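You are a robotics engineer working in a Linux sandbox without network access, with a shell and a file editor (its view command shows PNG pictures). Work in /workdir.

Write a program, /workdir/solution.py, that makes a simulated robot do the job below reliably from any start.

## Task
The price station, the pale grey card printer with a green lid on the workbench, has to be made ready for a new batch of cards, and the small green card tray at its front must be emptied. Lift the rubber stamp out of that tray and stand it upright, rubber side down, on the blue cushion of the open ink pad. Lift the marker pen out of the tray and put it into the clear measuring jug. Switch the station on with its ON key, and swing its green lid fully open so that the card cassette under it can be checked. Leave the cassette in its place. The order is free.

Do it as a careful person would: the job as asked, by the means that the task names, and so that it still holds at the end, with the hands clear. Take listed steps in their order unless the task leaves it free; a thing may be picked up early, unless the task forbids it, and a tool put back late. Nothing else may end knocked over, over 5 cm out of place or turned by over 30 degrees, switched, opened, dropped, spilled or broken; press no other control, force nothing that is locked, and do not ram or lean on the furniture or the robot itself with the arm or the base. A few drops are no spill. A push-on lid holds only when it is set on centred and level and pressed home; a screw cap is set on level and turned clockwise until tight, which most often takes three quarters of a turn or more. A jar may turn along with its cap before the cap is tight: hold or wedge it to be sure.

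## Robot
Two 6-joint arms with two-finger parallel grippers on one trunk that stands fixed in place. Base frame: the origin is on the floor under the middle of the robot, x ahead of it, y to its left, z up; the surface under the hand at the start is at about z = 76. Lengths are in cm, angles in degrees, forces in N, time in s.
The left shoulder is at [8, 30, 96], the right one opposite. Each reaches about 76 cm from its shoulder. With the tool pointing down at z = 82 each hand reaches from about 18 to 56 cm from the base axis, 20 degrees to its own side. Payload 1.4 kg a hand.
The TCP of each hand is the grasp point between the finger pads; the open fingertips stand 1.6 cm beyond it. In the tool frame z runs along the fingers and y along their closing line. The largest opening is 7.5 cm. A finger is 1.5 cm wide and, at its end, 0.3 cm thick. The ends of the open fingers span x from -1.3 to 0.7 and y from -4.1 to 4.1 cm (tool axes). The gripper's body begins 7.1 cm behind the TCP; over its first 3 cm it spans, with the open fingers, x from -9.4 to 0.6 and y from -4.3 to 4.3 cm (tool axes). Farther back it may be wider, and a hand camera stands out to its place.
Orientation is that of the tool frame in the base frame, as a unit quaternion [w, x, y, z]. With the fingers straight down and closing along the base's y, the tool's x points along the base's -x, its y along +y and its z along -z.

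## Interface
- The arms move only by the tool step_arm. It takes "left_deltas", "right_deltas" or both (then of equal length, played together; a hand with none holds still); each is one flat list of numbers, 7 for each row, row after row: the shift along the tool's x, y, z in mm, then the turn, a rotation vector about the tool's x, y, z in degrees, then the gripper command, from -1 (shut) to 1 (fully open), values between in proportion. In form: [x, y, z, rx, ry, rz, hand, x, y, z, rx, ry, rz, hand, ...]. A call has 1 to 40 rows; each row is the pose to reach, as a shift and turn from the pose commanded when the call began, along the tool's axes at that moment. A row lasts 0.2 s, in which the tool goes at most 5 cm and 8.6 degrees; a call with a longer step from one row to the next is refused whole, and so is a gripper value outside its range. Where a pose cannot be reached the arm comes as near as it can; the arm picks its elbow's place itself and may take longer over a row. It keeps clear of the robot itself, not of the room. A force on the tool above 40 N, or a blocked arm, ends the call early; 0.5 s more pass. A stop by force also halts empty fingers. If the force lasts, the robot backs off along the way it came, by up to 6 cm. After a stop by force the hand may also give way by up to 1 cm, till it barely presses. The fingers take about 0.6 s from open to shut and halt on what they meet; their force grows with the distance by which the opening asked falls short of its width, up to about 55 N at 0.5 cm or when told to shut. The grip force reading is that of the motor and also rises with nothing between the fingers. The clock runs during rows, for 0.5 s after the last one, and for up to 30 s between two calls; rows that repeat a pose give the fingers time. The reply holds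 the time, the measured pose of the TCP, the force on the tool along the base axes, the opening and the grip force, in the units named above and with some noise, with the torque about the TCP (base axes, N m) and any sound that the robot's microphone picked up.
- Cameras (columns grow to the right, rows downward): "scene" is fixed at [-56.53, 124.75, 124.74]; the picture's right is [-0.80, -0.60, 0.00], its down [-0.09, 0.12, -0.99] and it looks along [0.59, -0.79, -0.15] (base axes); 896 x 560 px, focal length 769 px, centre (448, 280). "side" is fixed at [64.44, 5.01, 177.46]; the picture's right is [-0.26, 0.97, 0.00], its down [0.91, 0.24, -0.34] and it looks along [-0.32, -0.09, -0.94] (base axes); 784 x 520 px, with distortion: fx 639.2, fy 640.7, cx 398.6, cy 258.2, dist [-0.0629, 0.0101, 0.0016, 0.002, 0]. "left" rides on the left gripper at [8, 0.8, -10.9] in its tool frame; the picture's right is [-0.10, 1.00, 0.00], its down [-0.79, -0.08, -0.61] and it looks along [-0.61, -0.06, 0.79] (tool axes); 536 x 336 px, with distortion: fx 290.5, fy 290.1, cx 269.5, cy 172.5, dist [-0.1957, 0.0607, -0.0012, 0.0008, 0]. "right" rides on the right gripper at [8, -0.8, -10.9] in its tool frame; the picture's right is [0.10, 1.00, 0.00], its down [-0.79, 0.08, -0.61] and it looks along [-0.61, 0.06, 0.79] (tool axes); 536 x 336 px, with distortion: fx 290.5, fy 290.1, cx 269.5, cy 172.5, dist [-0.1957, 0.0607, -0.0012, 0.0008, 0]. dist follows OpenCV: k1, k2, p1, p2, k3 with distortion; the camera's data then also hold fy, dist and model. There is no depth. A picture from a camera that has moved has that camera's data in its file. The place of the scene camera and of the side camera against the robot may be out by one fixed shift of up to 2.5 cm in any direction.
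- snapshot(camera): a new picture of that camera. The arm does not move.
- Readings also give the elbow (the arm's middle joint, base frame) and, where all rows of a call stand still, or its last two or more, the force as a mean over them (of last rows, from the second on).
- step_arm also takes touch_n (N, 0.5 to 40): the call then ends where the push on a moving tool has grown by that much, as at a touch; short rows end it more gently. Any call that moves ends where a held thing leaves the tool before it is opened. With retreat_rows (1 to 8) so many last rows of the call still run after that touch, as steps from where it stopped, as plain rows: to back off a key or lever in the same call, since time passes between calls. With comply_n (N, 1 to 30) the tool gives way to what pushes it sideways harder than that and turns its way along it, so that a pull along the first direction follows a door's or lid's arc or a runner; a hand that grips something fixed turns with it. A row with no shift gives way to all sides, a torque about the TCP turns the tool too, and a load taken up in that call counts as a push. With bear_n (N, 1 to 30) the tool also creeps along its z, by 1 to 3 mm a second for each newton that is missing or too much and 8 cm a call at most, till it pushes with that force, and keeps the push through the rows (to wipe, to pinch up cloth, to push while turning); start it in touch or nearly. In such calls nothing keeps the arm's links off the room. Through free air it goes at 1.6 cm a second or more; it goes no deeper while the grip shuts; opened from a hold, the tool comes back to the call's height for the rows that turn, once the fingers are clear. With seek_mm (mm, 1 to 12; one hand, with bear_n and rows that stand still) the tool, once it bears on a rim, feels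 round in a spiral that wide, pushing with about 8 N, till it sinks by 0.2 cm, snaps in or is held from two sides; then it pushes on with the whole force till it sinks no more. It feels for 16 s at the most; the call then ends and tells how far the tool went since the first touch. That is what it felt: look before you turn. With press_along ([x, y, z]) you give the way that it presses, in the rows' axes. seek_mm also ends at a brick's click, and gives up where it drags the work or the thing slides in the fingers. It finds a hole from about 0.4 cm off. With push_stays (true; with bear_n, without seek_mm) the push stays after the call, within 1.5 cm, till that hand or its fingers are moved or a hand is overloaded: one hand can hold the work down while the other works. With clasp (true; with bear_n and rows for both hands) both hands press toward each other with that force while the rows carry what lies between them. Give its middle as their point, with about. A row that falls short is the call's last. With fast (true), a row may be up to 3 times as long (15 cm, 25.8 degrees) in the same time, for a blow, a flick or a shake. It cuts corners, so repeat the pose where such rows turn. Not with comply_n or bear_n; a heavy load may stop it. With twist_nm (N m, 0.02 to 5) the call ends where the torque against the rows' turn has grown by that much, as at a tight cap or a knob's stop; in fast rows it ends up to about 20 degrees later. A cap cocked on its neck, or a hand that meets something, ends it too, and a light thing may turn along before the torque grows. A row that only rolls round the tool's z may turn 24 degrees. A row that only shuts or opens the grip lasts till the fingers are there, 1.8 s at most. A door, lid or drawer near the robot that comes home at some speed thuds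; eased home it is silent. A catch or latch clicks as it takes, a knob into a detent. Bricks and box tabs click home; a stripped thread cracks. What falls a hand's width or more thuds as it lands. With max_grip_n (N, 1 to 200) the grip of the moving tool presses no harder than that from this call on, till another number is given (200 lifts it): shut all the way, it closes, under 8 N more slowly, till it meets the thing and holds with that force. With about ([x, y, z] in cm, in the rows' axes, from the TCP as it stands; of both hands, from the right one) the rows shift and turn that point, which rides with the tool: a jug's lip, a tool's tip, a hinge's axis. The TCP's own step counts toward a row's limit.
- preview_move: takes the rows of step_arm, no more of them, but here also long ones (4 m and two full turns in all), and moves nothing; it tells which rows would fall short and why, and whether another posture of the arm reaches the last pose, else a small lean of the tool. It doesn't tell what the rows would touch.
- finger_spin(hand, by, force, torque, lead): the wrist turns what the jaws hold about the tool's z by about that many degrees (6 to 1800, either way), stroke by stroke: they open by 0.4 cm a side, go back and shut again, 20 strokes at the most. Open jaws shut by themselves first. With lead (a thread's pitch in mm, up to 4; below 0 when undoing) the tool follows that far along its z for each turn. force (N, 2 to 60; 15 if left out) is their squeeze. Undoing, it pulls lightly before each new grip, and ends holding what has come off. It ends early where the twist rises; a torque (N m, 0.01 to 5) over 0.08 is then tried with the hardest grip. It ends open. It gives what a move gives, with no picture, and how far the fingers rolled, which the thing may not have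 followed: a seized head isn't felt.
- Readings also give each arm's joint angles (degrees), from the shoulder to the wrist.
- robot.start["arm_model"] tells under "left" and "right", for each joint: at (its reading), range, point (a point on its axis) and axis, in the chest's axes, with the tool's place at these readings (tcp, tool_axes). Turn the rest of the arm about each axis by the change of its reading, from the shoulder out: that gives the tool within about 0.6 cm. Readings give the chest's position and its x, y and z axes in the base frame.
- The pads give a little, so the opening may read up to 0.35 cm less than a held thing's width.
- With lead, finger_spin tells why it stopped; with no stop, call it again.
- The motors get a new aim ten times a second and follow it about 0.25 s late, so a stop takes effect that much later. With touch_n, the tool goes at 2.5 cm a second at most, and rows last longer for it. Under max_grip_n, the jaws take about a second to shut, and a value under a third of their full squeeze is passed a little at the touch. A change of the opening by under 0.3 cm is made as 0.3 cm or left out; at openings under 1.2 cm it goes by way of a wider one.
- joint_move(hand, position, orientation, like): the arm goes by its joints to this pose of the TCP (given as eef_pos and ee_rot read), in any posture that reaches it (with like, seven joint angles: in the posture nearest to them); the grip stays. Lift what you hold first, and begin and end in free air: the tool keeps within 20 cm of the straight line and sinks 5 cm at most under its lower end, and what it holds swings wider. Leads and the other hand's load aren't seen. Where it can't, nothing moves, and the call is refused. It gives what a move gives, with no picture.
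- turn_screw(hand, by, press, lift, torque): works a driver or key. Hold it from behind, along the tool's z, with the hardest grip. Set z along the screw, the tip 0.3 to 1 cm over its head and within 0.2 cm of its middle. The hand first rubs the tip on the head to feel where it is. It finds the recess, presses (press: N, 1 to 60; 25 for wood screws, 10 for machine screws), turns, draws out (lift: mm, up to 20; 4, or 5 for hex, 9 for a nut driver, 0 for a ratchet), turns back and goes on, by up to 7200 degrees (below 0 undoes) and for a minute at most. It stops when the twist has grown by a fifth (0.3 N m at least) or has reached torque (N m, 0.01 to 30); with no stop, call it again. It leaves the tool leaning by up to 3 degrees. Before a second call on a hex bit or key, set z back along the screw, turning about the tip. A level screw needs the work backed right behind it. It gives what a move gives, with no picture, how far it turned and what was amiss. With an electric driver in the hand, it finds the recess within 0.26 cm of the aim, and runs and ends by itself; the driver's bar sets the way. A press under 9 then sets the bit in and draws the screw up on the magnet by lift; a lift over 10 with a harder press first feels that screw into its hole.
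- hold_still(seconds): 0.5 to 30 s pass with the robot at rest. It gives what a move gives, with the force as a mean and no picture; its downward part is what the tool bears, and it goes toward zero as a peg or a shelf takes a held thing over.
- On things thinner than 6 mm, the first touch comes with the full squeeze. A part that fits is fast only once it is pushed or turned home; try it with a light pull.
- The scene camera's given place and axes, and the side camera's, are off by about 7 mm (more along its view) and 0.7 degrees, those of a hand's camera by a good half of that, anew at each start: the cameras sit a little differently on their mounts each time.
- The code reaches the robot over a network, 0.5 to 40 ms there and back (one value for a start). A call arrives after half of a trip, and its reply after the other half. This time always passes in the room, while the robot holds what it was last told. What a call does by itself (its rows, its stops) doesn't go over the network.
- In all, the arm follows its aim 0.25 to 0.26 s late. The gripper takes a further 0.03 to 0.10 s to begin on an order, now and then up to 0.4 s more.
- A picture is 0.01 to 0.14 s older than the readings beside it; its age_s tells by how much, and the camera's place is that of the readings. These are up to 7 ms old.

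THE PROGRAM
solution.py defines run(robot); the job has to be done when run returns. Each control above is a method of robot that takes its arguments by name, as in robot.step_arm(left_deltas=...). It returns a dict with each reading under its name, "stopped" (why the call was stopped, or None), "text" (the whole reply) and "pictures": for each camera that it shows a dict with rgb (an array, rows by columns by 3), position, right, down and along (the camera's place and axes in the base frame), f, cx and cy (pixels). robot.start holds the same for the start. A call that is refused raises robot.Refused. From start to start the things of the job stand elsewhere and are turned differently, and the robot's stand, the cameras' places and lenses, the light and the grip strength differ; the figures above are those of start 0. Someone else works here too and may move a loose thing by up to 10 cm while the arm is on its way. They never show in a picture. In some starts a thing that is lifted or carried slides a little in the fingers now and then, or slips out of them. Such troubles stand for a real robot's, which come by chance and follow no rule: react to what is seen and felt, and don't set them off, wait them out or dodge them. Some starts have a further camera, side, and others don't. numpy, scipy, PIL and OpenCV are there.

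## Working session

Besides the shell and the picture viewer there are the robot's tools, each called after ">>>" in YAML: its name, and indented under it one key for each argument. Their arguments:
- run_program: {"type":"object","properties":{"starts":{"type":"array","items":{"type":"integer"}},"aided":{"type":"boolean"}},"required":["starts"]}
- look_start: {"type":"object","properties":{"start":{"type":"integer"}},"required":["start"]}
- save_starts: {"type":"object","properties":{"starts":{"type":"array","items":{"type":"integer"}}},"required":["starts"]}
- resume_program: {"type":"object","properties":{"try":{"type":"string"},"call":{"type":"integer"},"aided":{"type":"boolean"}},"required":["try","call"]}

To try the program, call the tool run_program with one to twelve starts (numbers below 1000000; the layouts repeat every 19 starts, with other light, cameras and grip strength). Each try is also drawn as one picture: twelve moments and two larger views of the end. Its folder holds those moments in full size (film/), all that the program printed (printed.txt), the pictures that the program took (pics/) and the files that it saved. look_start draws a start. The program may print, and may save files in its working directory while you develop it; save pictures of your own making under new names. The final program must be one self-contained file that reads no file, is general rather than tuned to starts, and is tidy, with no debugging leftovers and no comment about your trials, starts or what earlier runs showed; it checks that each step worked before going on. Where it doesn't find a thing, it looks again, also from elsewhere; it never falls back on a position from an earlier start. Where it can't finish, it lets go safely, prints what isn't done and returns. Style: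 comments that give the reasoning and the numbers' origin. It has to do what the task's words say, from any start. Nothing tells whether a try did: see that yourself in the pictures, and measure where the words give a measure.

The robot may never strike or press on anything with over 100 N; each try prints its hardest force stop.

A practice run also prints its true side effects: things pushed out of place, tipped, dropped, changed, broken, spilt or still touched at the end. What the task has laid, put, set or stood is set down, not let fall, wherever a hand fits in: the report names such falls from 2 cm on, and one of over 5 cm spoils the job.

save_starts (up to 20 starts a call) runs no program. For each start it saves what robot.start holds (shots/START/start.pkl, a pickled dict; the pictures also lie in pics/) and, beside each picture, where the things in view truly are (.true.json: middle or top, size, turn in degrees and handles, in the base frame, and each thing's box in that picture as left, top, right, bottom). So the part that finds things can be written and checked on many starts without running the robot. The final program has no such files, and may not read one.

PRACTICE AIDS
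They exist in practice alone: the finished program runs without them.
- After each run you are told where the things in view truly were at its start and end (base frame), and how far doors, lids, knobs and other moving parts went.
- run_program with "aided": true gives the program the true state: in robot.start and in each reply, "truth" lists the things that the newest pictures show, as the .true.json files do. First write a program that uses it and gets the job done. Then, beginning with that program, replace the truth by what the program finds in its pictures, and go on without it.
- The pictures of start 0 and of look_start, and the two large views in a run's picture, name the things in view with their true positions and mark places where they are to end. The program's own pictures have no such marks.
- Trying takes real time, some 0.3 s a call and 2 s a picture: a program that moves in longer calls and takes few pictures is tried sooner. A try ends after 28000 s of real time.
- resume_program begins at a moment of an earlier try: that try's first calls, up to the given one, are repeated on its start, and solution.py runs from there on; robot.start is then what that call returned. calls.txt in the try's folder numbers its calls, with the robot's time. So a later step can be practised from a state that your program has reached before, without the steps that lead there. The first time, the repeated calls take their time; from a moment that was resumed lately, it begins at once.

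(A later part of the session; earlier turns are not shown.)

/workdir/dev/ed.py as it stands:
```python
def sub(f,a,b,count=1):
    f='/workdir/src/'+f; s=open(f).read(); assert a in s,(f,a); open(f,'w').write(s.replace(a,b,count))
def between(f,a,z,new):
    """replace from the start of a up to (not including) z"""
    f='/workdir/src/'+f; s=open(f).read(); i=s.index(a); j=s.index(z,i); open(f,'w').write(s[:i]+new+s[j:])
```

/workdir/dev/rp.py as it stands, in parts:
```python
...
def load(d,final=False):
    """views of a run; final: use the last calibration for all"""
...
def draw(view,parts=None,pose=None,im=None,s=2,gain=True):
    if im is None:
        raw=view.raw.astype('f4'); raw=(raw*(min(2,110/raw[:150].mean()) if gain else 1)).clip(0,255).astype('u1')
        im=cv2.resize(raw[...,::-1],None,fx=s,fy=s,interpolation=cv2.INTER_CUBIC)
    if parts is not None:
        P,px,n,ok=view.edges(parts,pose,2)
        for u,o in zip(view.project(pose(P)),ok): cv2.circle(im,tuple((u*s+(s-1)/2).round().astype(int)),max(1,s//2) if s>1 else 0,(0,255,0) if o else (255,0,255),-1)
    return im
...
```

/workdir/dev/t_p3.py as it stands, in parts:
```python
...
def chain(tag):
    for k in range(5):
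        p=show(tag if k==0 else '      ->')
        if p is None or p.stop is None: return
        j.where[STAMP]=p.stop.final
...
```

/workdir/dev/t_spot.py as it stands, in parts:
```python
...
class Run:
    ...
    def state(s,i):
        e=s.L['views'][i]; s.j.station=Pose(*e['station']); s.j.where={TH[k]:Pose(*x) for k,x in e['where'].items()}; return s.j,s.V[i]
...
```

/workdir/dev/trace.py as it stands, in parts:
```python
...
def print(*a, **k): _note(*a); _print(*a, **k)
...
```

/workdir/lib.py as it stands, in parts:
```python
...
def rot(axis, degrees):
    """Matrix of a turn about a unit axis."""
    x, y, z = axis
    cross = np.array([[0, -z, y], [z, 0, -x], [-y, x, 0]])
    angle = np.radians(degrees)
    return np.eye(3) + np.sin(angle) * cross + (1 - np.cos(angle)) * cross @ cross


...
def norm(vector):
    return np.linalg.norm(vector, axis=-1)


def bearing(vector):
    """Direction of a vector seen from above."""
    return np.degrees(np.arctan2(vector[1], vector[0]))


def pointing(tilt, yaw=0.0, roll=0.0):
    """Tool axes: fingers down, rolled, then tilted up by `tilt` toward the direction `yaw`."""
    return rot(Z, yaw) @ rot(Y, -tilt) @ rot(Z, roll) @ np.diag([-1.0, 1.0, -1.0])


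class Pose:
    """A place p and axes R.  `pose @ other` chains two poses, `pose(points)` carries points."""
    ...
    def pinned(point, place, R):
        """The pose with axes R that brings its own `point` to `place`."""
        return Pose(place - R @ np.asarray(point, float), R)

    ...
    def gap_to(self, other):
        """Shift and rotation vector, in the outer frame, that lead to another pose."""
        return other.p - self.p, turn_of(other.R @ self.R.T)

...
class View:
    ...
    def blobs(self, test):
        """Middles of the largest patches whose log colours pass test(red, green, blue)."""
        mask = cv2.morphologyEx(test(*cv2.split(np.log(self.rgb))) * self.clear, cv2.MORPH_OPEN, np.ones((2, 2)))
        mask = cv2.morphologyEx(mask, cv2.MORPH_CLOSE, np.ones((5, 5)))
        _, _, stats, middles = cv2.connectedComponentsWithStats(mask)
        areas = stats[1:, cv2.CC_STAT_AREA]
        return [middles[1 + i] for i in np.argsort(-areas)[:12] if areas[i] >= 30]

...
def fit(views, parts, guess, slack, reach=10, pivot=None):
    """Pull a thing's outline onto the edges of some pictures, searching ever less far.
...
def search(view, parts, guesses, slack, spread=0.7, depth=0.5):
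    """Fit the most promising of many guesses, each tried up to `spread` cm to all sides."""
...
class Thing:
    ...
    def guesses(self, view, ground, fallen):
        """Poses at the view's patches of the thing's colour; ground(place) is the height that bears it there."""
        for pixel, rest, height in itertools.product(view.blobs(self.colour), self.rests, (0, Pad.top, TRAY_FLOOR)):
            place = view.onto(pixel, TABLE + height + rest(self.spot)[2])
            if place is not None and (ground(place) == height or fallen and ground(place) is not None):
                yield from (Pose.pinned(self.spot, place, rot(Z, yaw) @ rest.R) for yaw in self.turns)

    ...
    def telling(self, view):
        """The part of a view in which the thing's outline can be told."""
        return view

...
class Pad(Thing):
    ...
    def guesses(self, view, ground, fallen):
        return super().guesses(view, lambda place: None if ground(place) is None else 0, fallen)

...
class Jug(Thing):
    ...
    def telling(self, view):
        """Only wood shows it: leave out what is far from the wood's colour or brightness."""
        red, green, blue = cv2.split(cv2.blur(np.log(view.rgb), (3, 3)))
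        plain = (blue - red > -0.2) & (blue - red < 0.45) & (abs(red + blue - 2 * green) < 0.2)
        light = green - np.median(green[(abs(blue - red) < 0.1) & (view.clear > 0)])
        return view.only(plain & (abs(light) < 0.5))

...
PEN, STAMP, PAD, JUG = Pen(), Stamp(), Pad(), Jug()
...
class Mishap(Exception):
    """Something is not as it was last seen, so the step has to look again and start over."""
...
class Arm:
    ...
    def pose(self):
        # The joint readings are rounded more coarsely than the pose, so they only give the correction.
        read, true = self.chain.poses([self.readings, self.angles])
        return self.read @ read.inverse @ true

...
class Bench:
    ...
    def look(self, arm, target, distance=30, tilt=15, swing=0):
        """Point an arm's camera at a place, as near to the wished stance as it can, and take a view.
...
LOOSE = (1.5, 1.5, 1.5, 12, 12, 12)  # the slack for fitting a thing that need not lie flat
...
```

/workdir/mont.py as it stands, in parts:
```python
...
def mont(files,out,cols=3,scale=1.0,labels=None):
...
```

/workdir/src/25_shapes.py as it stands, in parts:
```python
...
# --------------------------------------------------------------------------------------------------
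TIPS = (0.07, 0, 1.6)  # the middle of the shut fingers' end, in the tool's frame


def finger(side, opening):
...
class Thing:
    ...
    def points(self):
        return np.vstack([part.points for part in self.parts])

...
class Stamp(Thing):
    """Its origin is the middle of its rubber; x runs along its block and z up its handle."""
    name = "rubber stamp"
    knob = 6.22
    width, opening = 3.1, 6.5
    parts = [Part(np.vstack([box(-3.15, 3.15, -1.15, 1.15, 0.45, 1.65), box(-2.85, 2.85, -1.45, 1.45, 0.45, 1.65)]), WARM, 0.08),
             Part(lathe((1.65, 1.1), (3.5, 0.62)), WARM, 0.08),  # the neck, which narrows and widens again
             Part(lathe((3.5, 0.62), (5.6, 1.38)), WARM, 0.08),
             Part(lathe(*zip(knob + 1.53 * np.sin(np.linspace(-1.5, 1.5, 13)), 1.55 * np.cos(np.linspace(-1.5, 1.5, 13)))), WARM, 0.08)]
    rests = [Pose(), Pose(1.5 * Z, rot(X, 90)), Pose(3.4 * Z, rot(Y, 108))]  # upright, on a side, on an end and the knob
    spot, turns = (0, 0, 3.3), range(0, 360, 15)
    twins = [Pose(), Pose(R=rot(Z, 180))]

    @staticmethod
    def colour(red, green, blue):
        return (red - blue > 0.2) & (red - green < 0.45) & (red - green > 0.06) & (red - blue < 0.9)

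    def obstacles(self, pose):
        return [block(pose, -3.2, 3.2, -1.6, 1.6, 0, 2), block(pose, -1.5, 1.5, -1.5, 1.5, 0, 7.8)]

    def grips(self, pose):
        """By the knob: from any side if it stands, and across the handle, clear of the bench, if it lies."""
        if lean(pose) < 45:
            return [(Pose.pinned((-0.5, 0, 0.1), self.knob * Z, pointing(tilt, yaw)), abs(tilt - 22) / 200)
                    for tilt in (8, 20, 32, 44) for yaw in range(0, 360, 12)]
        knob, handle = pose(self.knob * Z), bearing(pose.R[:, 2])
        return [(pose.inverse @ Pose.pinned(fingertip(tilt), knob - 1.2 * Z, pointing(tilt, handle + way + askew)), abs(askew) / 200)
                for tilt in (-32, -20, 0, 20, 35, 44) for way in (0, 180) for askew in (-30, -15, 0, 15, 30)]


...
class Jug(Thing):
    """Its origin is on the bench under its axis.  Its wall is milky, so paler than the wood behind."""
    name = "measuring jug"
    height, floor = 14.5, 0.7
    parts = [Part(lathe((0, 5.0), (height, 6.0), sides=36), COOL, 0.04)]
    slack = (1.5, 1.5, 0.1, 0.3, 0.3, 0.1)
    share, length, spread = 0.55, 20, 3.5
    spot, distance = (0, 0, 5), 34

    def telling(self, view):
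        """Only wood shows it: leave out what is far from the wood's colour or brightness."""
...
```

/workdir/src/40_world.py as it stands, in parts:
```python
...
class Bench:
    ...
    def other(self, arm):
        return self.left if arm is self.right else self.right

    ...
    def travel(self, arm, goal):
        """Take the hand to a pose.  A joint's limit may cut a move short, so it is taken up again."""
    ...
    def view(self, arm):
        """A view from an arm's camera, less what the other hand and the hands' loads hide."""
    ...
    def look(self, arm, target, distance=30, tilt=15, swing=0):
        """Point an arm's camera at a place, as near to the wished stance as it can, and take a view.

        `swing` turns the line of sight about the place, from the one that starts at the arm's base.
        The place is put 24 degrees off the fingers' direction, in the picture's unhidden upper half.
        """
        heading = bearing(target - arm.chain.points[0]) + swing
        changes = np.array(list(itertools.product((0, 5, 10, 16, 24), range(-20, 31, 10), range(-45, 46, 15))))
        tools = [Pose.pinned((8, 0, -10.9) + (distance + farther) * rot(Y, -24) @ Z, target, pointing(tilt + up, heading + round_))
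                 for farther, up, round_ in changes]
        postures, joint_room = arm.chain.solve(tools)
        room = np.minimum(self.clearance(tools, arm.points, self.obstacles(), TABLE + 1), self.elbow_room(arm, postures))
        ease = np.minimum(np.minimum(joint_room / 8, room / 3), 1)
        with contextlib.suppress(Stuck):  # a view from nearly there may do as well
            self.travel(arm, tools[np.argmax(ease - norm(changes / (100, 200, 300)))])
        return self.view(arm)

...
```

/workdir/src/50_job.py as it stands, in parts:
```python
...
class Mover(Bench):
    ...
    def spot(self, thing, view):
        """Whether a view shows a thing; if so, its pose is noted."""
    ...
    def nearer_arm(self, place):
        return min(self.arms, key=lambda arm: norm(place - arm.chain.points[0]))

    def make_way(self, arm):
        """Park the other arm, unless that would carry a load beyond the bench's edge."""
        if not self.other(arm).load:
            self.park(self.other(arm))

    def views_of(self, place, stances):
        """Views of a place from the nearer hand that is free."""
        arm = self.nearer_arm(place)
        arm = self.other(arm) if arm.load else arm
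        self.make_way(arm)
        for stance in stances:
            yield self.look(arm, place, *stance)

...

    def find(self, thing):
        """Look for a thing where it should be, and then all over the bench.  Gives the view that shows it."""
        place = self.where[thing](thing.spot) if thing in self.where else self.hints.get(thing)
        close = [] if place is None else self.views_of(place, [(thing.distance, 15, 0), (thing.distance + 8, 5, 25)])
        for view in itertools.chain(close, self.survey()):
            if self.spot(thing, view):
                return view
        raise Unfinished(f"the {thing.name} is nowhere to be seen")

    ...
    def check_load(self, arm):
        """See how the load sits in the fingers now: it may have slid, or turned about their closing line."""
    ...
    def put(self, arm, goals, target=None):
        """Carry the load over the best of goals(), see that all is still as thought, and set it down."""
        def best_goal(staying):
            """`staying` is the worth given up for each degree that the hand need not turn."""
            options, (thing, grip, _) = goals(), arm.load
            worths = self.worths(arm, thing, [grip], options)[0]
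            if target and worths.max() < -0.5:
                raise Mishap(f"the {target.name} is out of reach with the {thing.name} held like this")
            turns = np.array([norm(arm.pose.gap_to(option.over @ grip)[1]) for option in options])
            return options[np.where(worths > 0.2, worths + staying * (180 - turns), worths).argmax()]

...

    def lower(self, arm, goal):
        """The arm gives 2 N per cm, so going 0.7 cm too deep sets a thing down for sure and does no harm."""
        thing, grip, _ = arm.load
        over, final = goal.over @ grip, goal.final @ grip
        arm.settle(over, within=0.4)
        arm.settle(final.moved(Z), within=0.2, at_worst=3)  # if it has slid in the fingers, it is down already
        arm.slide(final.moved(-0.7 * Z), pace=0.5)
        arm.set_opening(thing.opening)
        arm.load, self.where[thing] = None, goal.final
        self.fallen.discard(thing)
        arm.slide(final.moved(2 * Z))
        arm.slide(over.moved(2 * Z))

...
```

View /workdir/v/a.png

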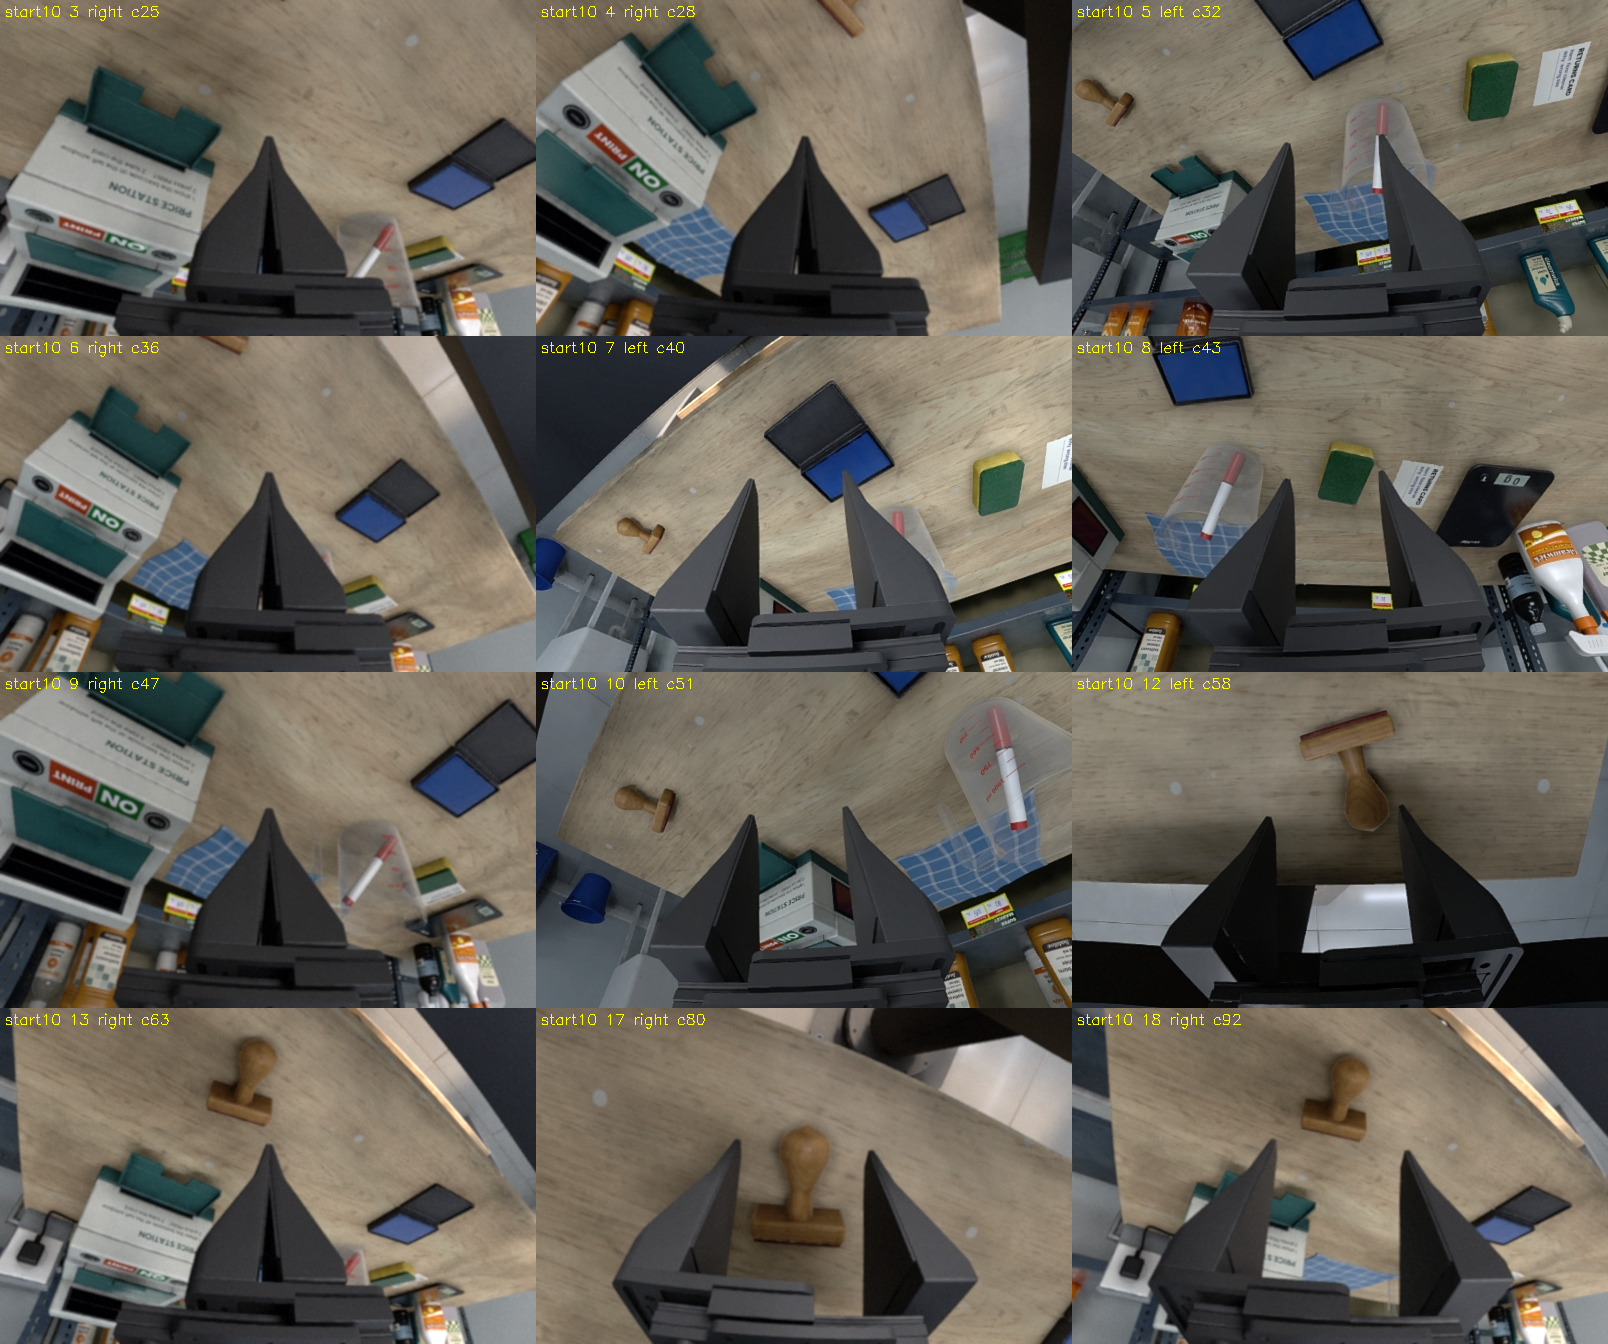

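```bash
cd /workdir/dev; cat > t_s2.py <<'E'
from t_spot import *
ims=[];lab=[]
for a in sys.argv[1:]:
    d,n,ids,*fl=a.split(':'); R=Run(d); t=dict(pen=PEN,stamp=STAMP,pad=PAD,jug=JUG)[n]; fallen=bool(fl)
    for i in map(int,ids.split(',')):
        j,v=R.state(i); v=t.telling(v); g=list(t.guesses(v,j.ground,fallen))
        f=search(v,t.parts,g,LOOSE if fallen else t.slack,t.spread)
        if t in j.where: f.append(fit([v],t.parts,j.where[t],t.slack))
        f.sort(key=lambda f:-f.share**2*f.length)
        print(d,i,'blobs',[b.round().tolist() for b in v.blobs(t.colour)][:4] if t is not JUG else '',len(g),' | '.join('%.2f/%.0f %s d%.0f'%(x.share,x.length,x.pose.p.round(1),norm(x.pose.p-v.camera.p)) for x in f[:3]))
        im=draw(v,t.parts if f else None,f[0].pose if f else None,s=2); im[cv2.resize(v.clear,None,fx=2,fy=2,interpolation=0)==0]//=2
        ims.append(cv2.resize(im,None,fx=.75,fy=.75,interpolation=cv2.INTER_AREA)); lab.append(f'{d[4:]} {i}')
mont(ims,'/workdir/v/a.png',2,1,labels=lab)
E
python3 t_s2.py 024_start10:stamp:12,10:f 022_start9:pad:6 023_start11:pad:18; grep -n "ink pad" ../runs/022_start9/trace.txt ../runs/023_start11/trace.txt; cat log.py
```

```text
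024_start10 12 blobs [[290.0, 124.0]] 216 0.54/11 [ 29.  -17.9  72. ] d26 | 0.40/13 [ 27.  -18.   78.6] d20 | 0.39/13 [ 27.1 -18.3  79.1] d20
024_start10 10 blobs [[112.0, 133.0], [516.0, 265.0], [304.0, 219.0], [522.0, 321.0]] 456 0.86/28 [ 33.5 -14.7  78.3] d41 | 0.82/27 [ 33.5 -15.   78.3] d41 | 0.82/27 [ 33.5 -15.1  78.2] d42
022_start9 6 blobs [[358.0, 19.0]] 18 0.87/14 [30.4 26.2 77.5] d26 | 0.80/13 [28.6 24.6 77.3] d24 | 0.80/13 [28.6 24.6 77.3] d24
023_start11 18 blobs [[261.0, 28.0], [19.0, 182.0], [465.0, 147.0]] 54 0.89/15 [26.2  7.5 77.5] d28 | 0.65/15 [29.2  5.8 77.5] d30 | 0.65/15 [29.2  5.8 77.5] d30
../runs/022_start9/trace.txt:3:4 spot ink pad v0 False False
../runs/022_start9/trace.txt:4:8 spot ink pad v1 True 30.1 25.1 77.4 0.8 0.8
../runs/022_start9/trace.txt:11:25 spot ink pad v3 False False
../runs/022_start9/trace.txt:12:29 spot ink pad v4 True 30.1 25.0 77.4 0.7 0.8
../runs/022_start9/trace.txt:17:42 spot ink pad v6 False False
../runs/022_start9/trace.txt:18:45 spot ink pad v7 True 29.8 25.2 77.5 0.9 0.7
../runs/022_start9/trace.txt:22:59 spot ink pad v9 True 30.0 25.1 77.5 0.7 0.7
../runs/023_start11/trace.txt:3:3 spot ink pad v0 False False
../runs/023_start11/trace.txt:4:7 spot ink pad v1 True 29.2 5.8 77.5 149.7 0.1
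../runs/023_start11/trace.txt:12:27 spot ink pad v4 True 29.1 5.7 77.8 150.4 0.5
../runs/023_start11/trace.txt:20:62 spot ink pad v10 True 29.1 6.4 77.5 149.7 0.7
../runs/023_start11/trace.txt:28:95 spot ink pad v16 True 29.0 6.3 77.5 149.5 0.7
../runs/023_start11/trace.txt:33:106 spot ink pad v18 False False
../runs/023_start11/trace.txt:34:109 spot ink pad v19 True 29.7 5.4 77.2 150.6 0.8
../runs/023_start11/trace.txt:38:122 spot ink pad v21 True 29.3 5.8 77.6 149.7 0.6


# ---- development logging (not part of the final program)
import pickle as _pickle, time as _time, traceback as _tb
np.set_printoptions(precision=2, suppress=True, linewidth=170)
LOG = []; CALLS = []
TRUTH = {}
class _Proxy:
    def __init__(s, robot):
        s._r = robot; s.start = robot.start; s.Refused = robot.Refused; s.n = 0; s._truth(robot.start)
    def _truth(s, r):
        for t in r.get('truth') or []: TRUTH[t['name']] = t
    def __getattr__(s, k):
        f = getattr(s._r, k)
        def call(**kw):
            r = f(**kw); s.n += 1; s._truth(r)
            if k != 'snapshot': CALLS.append((s.n, k, {a: b for a, b in kw.items()}, {a: b for a, b in r.items() if a not in ('pictures', 'truth')}))
            if r.get('stopped'): print('   [call %d %s stopped: %s]' % (s.n, k, r['stopped']))
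            for line in r.get('text', '').split('\n'):
                if 'heard' in line and 'click' not in line: print('   [call %d %s]' % (s.n, line))
            return r
        return call
_view = Arm.view
def _logged_view(arm):
    picture = arm.picture(); v = arm.view_of(picture)
    LOG.append(dict(hand=arm.hand, call=arm.robot.n, picture={k: x for k, x in picture.items() if k != 'rgb'},
                    png=cv2.imencode('.png', picture['rgb'])[1], reply={k: x for k, x in arm.reply.items() if k not in ('pictures', 'truth', 'text')},
                    errors=arm.errors.copy(), mount=arm.mount_error.copy(), bench=arm.bench, truth=dict(TRUTH), where={t.name: (p.p, p.R) for t, p in BENCH[0].where.items()},
                    loads={a.hand: (a.load.thing.name, a.load.grip.p, a.load.grip.R) for a in BENCH[0].arms if a.load},
                    station=None if BENCH[0].station is None else (BENCH[0].station.p, BENCH[0].station.R)))
    v.index = len(LOG) - 1
    return v
Arm.view = _logged_view
BENCH = [None]
_binit = Bench.__init__
def _bench_init(s, robot): _binit(s, robot); BENCH[0] = s
Bench.__init__ = _bench_init
def _logged(body):
    def run(robot):
        t = _time.time(); p = _Proxy(robot)
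        try: body(p)
        except Exception: _tb.print_exc(file=__import__('sys').stdout)
        b = BENCH[0]
        _pickle.dump(dict(views=LOG, calls=CALLS, start={k: x for k, x in robot.start.items() if k != 'pictures'}, errors={a.hand: a.errors for a in b.arms},
                          station=None if b.station is None else (b.station.p, b.station.R)), open('log.pkl', 'wb'))
        print('calls', p.n, 'views', len(LOG), 'real s', round(_time.time() - t), 'cpu', round(_time.process_time()))
    return run
```

View /workdir/v/a.png

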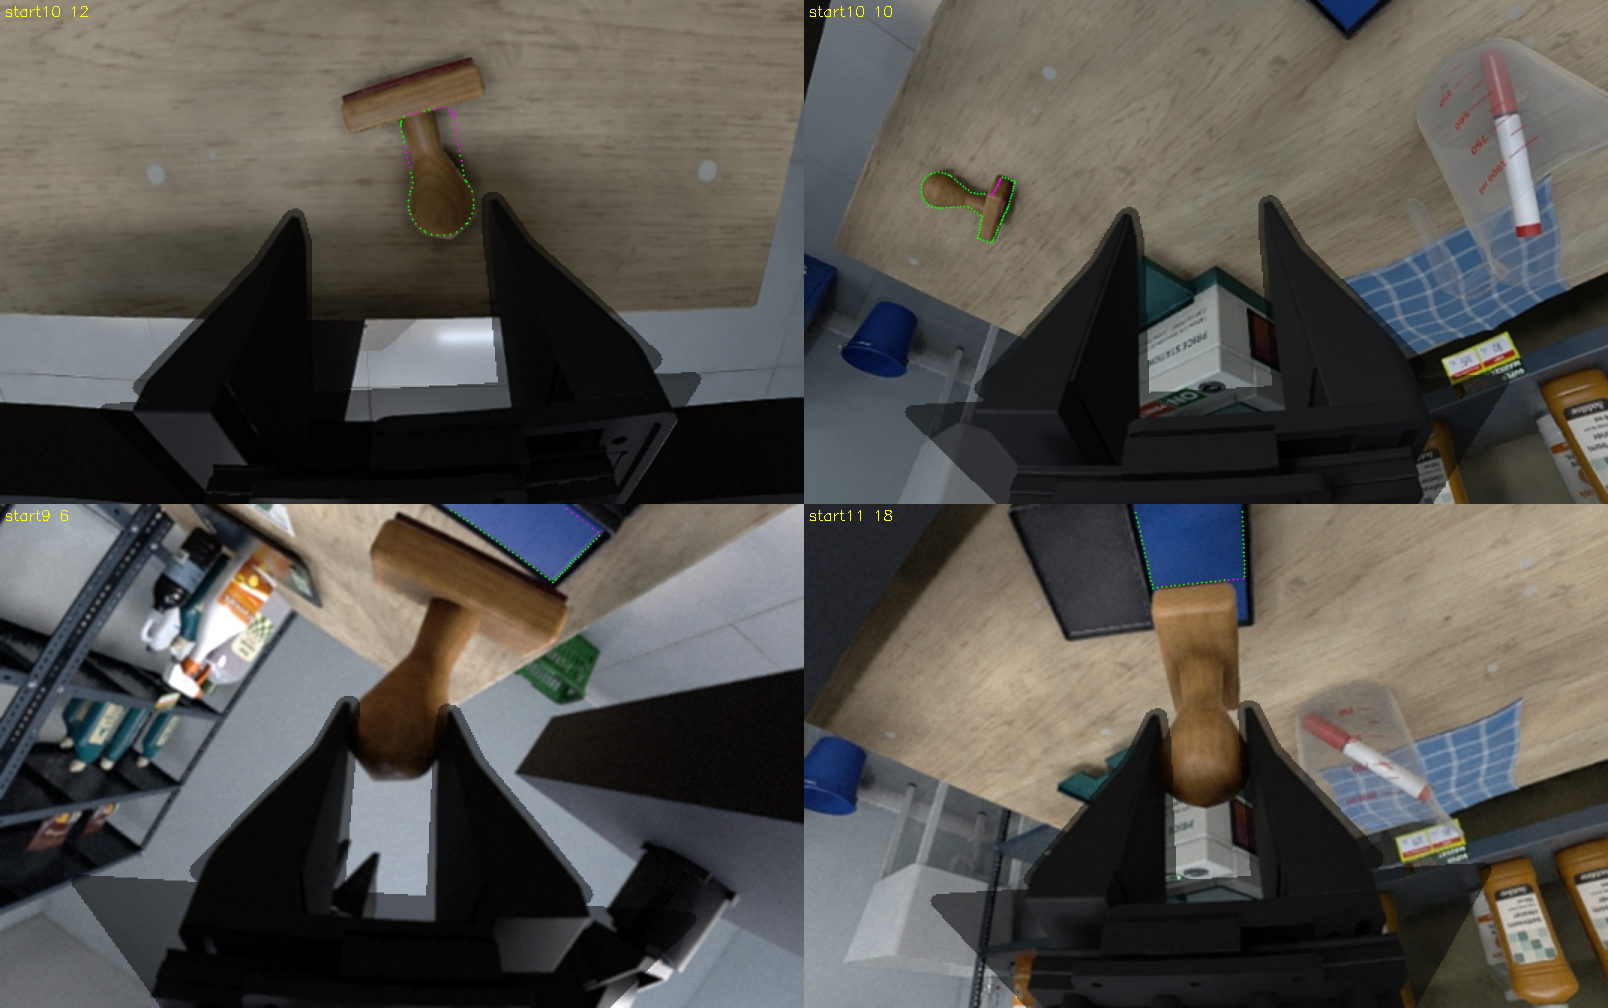

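```bash
cd /workdir; cp -r src src_ctx5; cd dev; cat ed.py; cat > e1.py <<'E'
from ed import *
sub('25_shapes.py', """                for tilt in (-32, -20, 0, 20, 35, 44) for way in (0, 180) for askew in (-30, -15, 0, 15, 30)]""",
"""                for tilt in (-32, -20, 0, 20, 35, 44) for way in (0, 180) for askew in (-30, -15, 0, 15, 30)
                if tilt >= 0 or way == 0]  # or else the fingers' broad backs would close on the block""")
sub('25_shapes.py', """    spot, turns = (0, 0, 3.3), range(0, 360, 15)
""", """    spot, turns, spread = (0, 0, 3.3), range(0, 360, 15), 2.1  # its patch may be the knob or the block alone
""")
sub('40_world.py', """        The place is put 24 degrees off the fingers' direction, in the picture's unhidden upper half.
        \"\"\"
        heading = bearing(target - arm.chain.points[0]) + swing
        changes = np.array(list(itertools.product((0, 5, 10, 16, 24), range(-20, 31, 10), range(-45, 46, 15))))
        tools = [Pose.pinned((8, 0, -10.9) + (distance + farther) * rot(Y, -24) @ Z, target, pointing(tilt + up, heading + round_))
                 for farther, up, round_ in changes]
""", """        The place is put 24 degrees off the fingers' direction, in the picture's unhidden upper half,
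        and 10 cm to one side if there is a load in the middle.
        \"\"\"
        heading, sight = bearing(target - arm.chain.points[0]) + swing, rot(Y, -24) @ Z
        changes = np.array(list(itertools.product((0, 5, 10, 16, 24), range(-20, 31, 10), range(-45, 46, 15),
                                                  (-10, 10) if arm.load else (0,))))
        tools = [Pose.pinned(CAMERA + (distance + farther) * sight + aside * Y, target, pointing(tilt + up, heading + round_))
                 for farther, up, round_, aside in changes]
""")
sub('40_world.py', "norm(changes / (100, 200, 300))", "norm(changes[:, :3] / (100, 200, 300))")
sub('25_shapes.py', """TIPS = (0.07, 0, 1.6)  # the middle of the shut fingers' end, in the tool's frame
""", """TIPS = (0.07, 0, 1.6)  # the middle of the shut fingers' end, in the tool's frame
CAMERA = np.array([8, 0, -10.9])  # the hand's camera, likewise
""")
sub('50_job.py', """    def views_of(self, place, stances):
        \"\"\"Views of a place from the nearer hand that is free.\"\"\"
        arm = self.nearer_arm(place)
        arm = self.other(arm) if arm.load else arm
""", """    def views_of(self, place, stances, arm=None):
        \"\"\"Views of a place from a given hand, or else from the nearer one that is free.\"\"\"
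        arm = arm or min(self.arms, key=lambda arm: (bool(arm.load), arm is not self.nearer_arm(place)))
""")
sub('50_job.py', """    def find(self, thing):""", """    def find(self, thing, arm=None):""")
sub('50_job.py', """[(thing.distance, 15, 0), (thing.distance + 8, 5, 25)])""", """[(thing.distance, 15, 0), (thing.distance + 8, 5, 25)], arm)""")
between('50_job.py', "        def best_goal(staying):", "    def lower(", '''        def best_goal(keeping=None):
            """Among good goals, each degree of turn away from the tool pose `keeping` costs 0.01."""
            options, (thing, grip, _) = goals(), arm.load
            worths = self.worths(arm, thing, [grip], options)[0]
            if target and worths.max() < -0.5:
                raise Mishap(f"the {target.name} is out of reach with the {thing.name} held like this")
            if keeping:
                worths += (worths > 0.2) * [1.8 - norm(keeping.gap_to(option.over @ grip)[1]) / 100 for option in options]
            return options[worths.argmax()]

        goal = best_goal()
        for _ in range(5):
            over = goal.over @ arm.load.grip
            self.travel(arm, over)
            if target and not self.spot(target, self.view(arm)):
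                self.find(target, arm)  # the holder's own view cancels its errors; the other arm's would add to them
                self.make_way(arm)
                self.travel(arm, over)
            self.check_load(arm)
            goal = best_goal(over)
            shift, rotation = over.gap_to(goal.over @ arm.load.grip)
            if norm(shift) < 4 and norm(rotation) < 35:
                return self.lower(arm, goal)
        raise Mishap(f"the {arm.load.thing.name} cannot be brought over its place")

''')
E
python3 e1.py; cd ..; ./build.sh dev/log.py dev/trace.py; sed -n '/def put/,/def lower/p' src/50_job.py; cd dev;  python3 t_s2.py 024_start10:stamp:12,10:f; grep -h -B1 -A2 "spot measuring jug" ../runs/014_*/trace.txt | grep -c . ; for d in ../runs/013_* ../runs/014_*; do echo $d; grep -A3 "took" $d/trace.txt | cut -c1-80 | tr '\n' '|' | sed 's/spot //g; s/measuring //g;s/marker //g;s/rubber //g' | sed -E 's/ -?[0-9]+\.[0-9]+//g'; echo; done
```

```text
def sub(f,a,b,count=1):
    f='/workdir/src/'+f; s=open(f).read(); assert a in s,(f,a); open(f,'w').write(s.replace(a,b,count))
def between(f,a,z,new):
    """replace from the start of a up to (not including) z"""
    f='/workdir/src/'+f; s=open(f).read(); i=s.index(a); j=s.index(z,i); open(f,'w').write(s[:i]+new+s[j:])
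    def put(self, arm, goals, target=None):
        """Carry the load over the best of goals(), see that all is still as thought, and set it down."""
        def best_goal(keeping=None):
            """Among good goals, each degree of turn away from the tool pose `keeping` costs 0.01."""
            options, (thing, grip, _) = goals(), arm.load
            worths = self.worths(arm, thing, [grip], options)[0]
            if target and worths.max() < -0.5:
                raise Mishap(f"the {target.name} is out of reach with the {thing.name} held like this")
            if keeping:
                worths += (worths > 0.2) * [1.8 - norm(keeping.gap_to(option.over @ grip)[1]) / 100 for option in options]
            return options[worths.argmax()]

        goal = best_goal()
        for _ in range(5):
            over = goal.over @ arm.load.grip
            self.travel(arm, over)
            if target and not self.spot(target, self.view(arm)):
                self.find(target, arm)  # the holder's own view cancels its errors; the other arm's would add to them
                self.make_way(arm)
                self.travel(arm, over)
            self.check_load(arm)
            goal = best_goal(over)
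            shift, rotation = over.gap_to(goal.over @ arm.load.grip)
            if norm(shift) < 4 and norm(rotation) < 35:
                return self.lower(arm, goal)
        raise Mishap(f"the {arm.load.thing.name} cannot be brought over its place")

    def lower(self, arm, goal):
024_start10 12 blobs [[290.0, 124.0]] 216 0.70/23 [ 33.5 -16.1  76.9] d22 | 0.69/23 [ 33.5 -16.1  76.9] d22 | 0.65/22 [ 32.9 -14.5  79. ] d19
024_start10 10 blobs [[112.0, 133.0], [516.0, 265.0], [304.0, 219.0], [522.0, 321.0]] 456 0.86/28 [ 33.5 -14.7  78.3] d41 | 0.82/27 [ 33.5 -15.   78.3] d41 | 0.82/27 [ 33.5 -15.1  78.2] d42
179
../runs/013_start3
70 took pen|73 load|79 lowered 0|82 pen v15 True|--|93 took pen|   [call 94 step_arm stopped: stopped in row 5 (left hand): the held thing left |Looking again: the left arm was stopped: stopped in row 5 (left hand): the held |99 pen v17 True|--|109 took pen|113 jug v19 False False|116 jug v20 True|119 load|--|146 took stamp|149 ink pad v26 True|151 load|161 lowered|
../runs/013_start4
71 took pen|74 load|81 lowered 0|85 pen v16 True|--|100 took pen|103 jug v19 False False|106 jug v20 True|109 load|--|137 took stamp|141 ink pad v26 False False|144 ink pad v27 True|147 load|
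../runs/013_start5
68 took pen|71 load|79 lowered 0|82 pen v15 True|--|95 took pen|99 jug v18 False False|102 jug v19 True|105 load|--|173 took stamp|176 ink pad v35 False False|179 ink pad v36 True|182 load|
../runs/013_start6
64 took pen|67 load|77 lowered 0|81 pen v14 True|--|93 took pen|97 jug v16 False False|100 jug v17 True|103 load|--|133 took stamp|136 ink pad v23 False False|139 ink pad v24 True|142 load|
../runs/013_start7
132 took pen|135 load|141 lowered 0|144 pen v30 True|--|159 took pen|162 jug v33 False False|165 jug v34 True|168 load|--|199 took stamp|202 ink pad v40 False False|205 ink pad v41 True|208 load|--|261 took stamp|264 ink pad v53 False False|267 ink pad v54 True|270 load|--|306 took stamp|309 ink pad v60 False False|312 ink pad v61 True|315 load|--|346 took stamp|349 ink pad v67 False False|352 ink pad v68 True|355 load|--|389 took stamp|392 ink pad v74 False False|395 ink pad v75 True|398 load|
../runs/013_start8
235 took stamp|238 ink pad v54 False False|241 ink pad v55 True|243 load|--|361 took pen|364 load|Looking again: the right hand stays cm short of its aim.|378 load|
../runs/014_start10
64 took pen|   [call 65 step_arm stopped: stopped in row 7 (right hand): the held thing left|Looking again: the right arm was stopped: stopped in row 7 (right hand): the hel|69 pen v13 True|--|83 took pen|   [call 84 step_arm stopped: stopped in row 4 (left hand): the held thing left |Looking again: the left arm was stopped: stopped in row 4 (left hand): the held |90 pen v15 True|--|104 took pen|108 jug v17 False False|111 jug v18 True|114 load|--|145 took stamp|148 ink pad v25 False False|151 ink pad v26 True|154 load|
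../runs/014_start11
64 took pen|67 load|74 lowered 0|77 pen v14 True|--|94 took pen|98 jug v17 False False|101 jug v18 True|104 load|--|145 took stamp|149 ink pad v27 False False|152 ink pad v28 True|155 load|
../runs/014_start5
67 took pen|70 load|77 lowered 0|80 pen v15 True|--|92 took pen|96 jug v18 False False|99 jug v19 True|102 load|--|134 took stamp|137 ink pad v26 False False|140 ink pad v27 True|143 load|
../runs/014_start7
67 took pen|70 load|77 lowered 0|80 pen v15 True|--|94 took pen|97 jug v18 False False|100 jug v19 True|103 load|--|137 took stamp|140 ink pad v25 False False|143 ink pad v26 True|146 load|
../runs/014_start8
115 took pen|118 load|124 lowered 0|127 pen v24 True|--|143 took pen|   [call 144 step_arm stopped: stopped in row 4 (left hand): the held thing left|Looking again: the left arm was stopped: stopped in row 4 (left hand): the held |149 pen v27 True|--|165 took pen|168 jug v30 False False|171 jug v31 True|174 load|--|208 took stamp|211 ink pad v37 False False|214 ink pad v38 True|217 load|
../runs/014_start9
67 took pen|70 load|76 lowered 0|79 pen v15 True|--|91 took pen|95 jug v18 False False|98 jug v19 True|101 load|--|132 took stamp|136 ink pad v26 False False|139 ink pad v27 True|142 load|
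```

```bash
cd /workdir/dev; cat > e1.py <<'E'
from ed import *
sub('50_job.py', """                self.find(target, arm)  # the holder's own view cancels its errors; the other arm's would add to them
""", """                # The arms disagree by up to 1.5 cm.  The jug's mouth forgives that; for the cushion, the holder has to look.
                self.find(target, arm if target is PAD else None)
""")
sub('50_job.py', """            if keeping:
                worths += (worths > 0.2) * [1.8 - norm(keeping.gap_to(option.over @ grip)[1]) / 100 for option in options]
""", """            if keeping:
                turns = np.array([norm(keeping.gap_to(option.over @ grip)[1]) for option in options])
                worths += (worths > 0.2) * (180 - turns) / 100
""")
E
python3 e1.py; cd ..; ./build.sh dev/log.py dev/trace.py; python3 -m pyflakes lib.py 2>/dev/null; cat runs/013_start7/trace.txt | sed -n '/took rubber/,$p' | head -40
```

```text
199 took rubber stamp 3.04
202 spot ink pad v40 False False
205 spot ink pad v41 True 31.4 23.5 77.9 32.7 0.4
208 load 0.6 -0.0 5.8 172.2 2.3 -49.5 3.01
211 spot ink pad v43 False False
214 spot ink pad v44 True 31.2 23.5 78.0 32.1 0.8
217 load 0.5 -0.0 5.8 172.3 2.4 -49.3 3.01
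220 spot ink pad v46 False False
223 spot ink pad v47 True 31.3 23.4 77.8 32.7 0.3
226 load 0.5 -0.0 5.8 172.3 2.4 -49.8 3.01
Looking again: the right hand stays 3.8 cm short of its aim.
235 load 0.6 0.0 5.8 172.0 2.5 -49.1 3.01
245 lowered 48.0 -14.5 78.4 0
248 spot rubber stamp v50 True 48.6 -13.9 78.2 -177.6 1.0
248 spot ink pad v50 False False
252 spot ink pad v51 True 31.7 23.0 77.6 31.8 0.1
252 arrived rubber stamp False -5.1 -40.3 0.6
252 plan rubber stamp 0.95 right 0.5 -0.0 6.0 None
257 spot rubber stamp v52 True 48.3 -14.1 78.4 2.5 0.5
261 took rubber stamp 3.04
264 spot ink pad v53 False False
267 spot ink pad v54 True 31.4 23.4 77.8 32.7 0.4
270 load -0.6 0.0 5.8 -1.3 148.5 -0.0 3.04
Looking again: the right hand stays 4.0 cm short of its aim.
279 load -0.9 0.0 5.9 -0.3 152.7 -0.0 3.04
288 lowered 48.3 -14.1 78.4 0
291 spot rubber stamp v57 True 48.8 -13.6 78.3 3.3 1.2
291 spot ink pad v57 False False
295 spot ink pad v58 True 31.7 23.0 77.6 31.8 0.1
295 arrived rubber stamp False -4.8 -40.1 0.8
295 plan rubber stamp 0.95 right -0.5 0.0 6.0 None
300 spot rubber stamp v59 True 48.5 -13.8 78.4 3.5 0.6
306 took rubber stamp 3.04
309 spot ink pad v60 False False
312 spot ink pad v61 True 31.4 23.3 77.9 32.6 0.4
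315 load -0.7 0.0 5.9 -0.1 147.7 3.2 3.04
Looking again: the right hand stays 2.2 cm short of its aim.
324 load -0.7 -0.0 6.0 -0.1 147.9 3.9 3.04
330 lowered 48.5 -13.8 78.4 0
333 spot rubber stamp v64 True 49.0 -13.4 78.2 4.3 1.0
```

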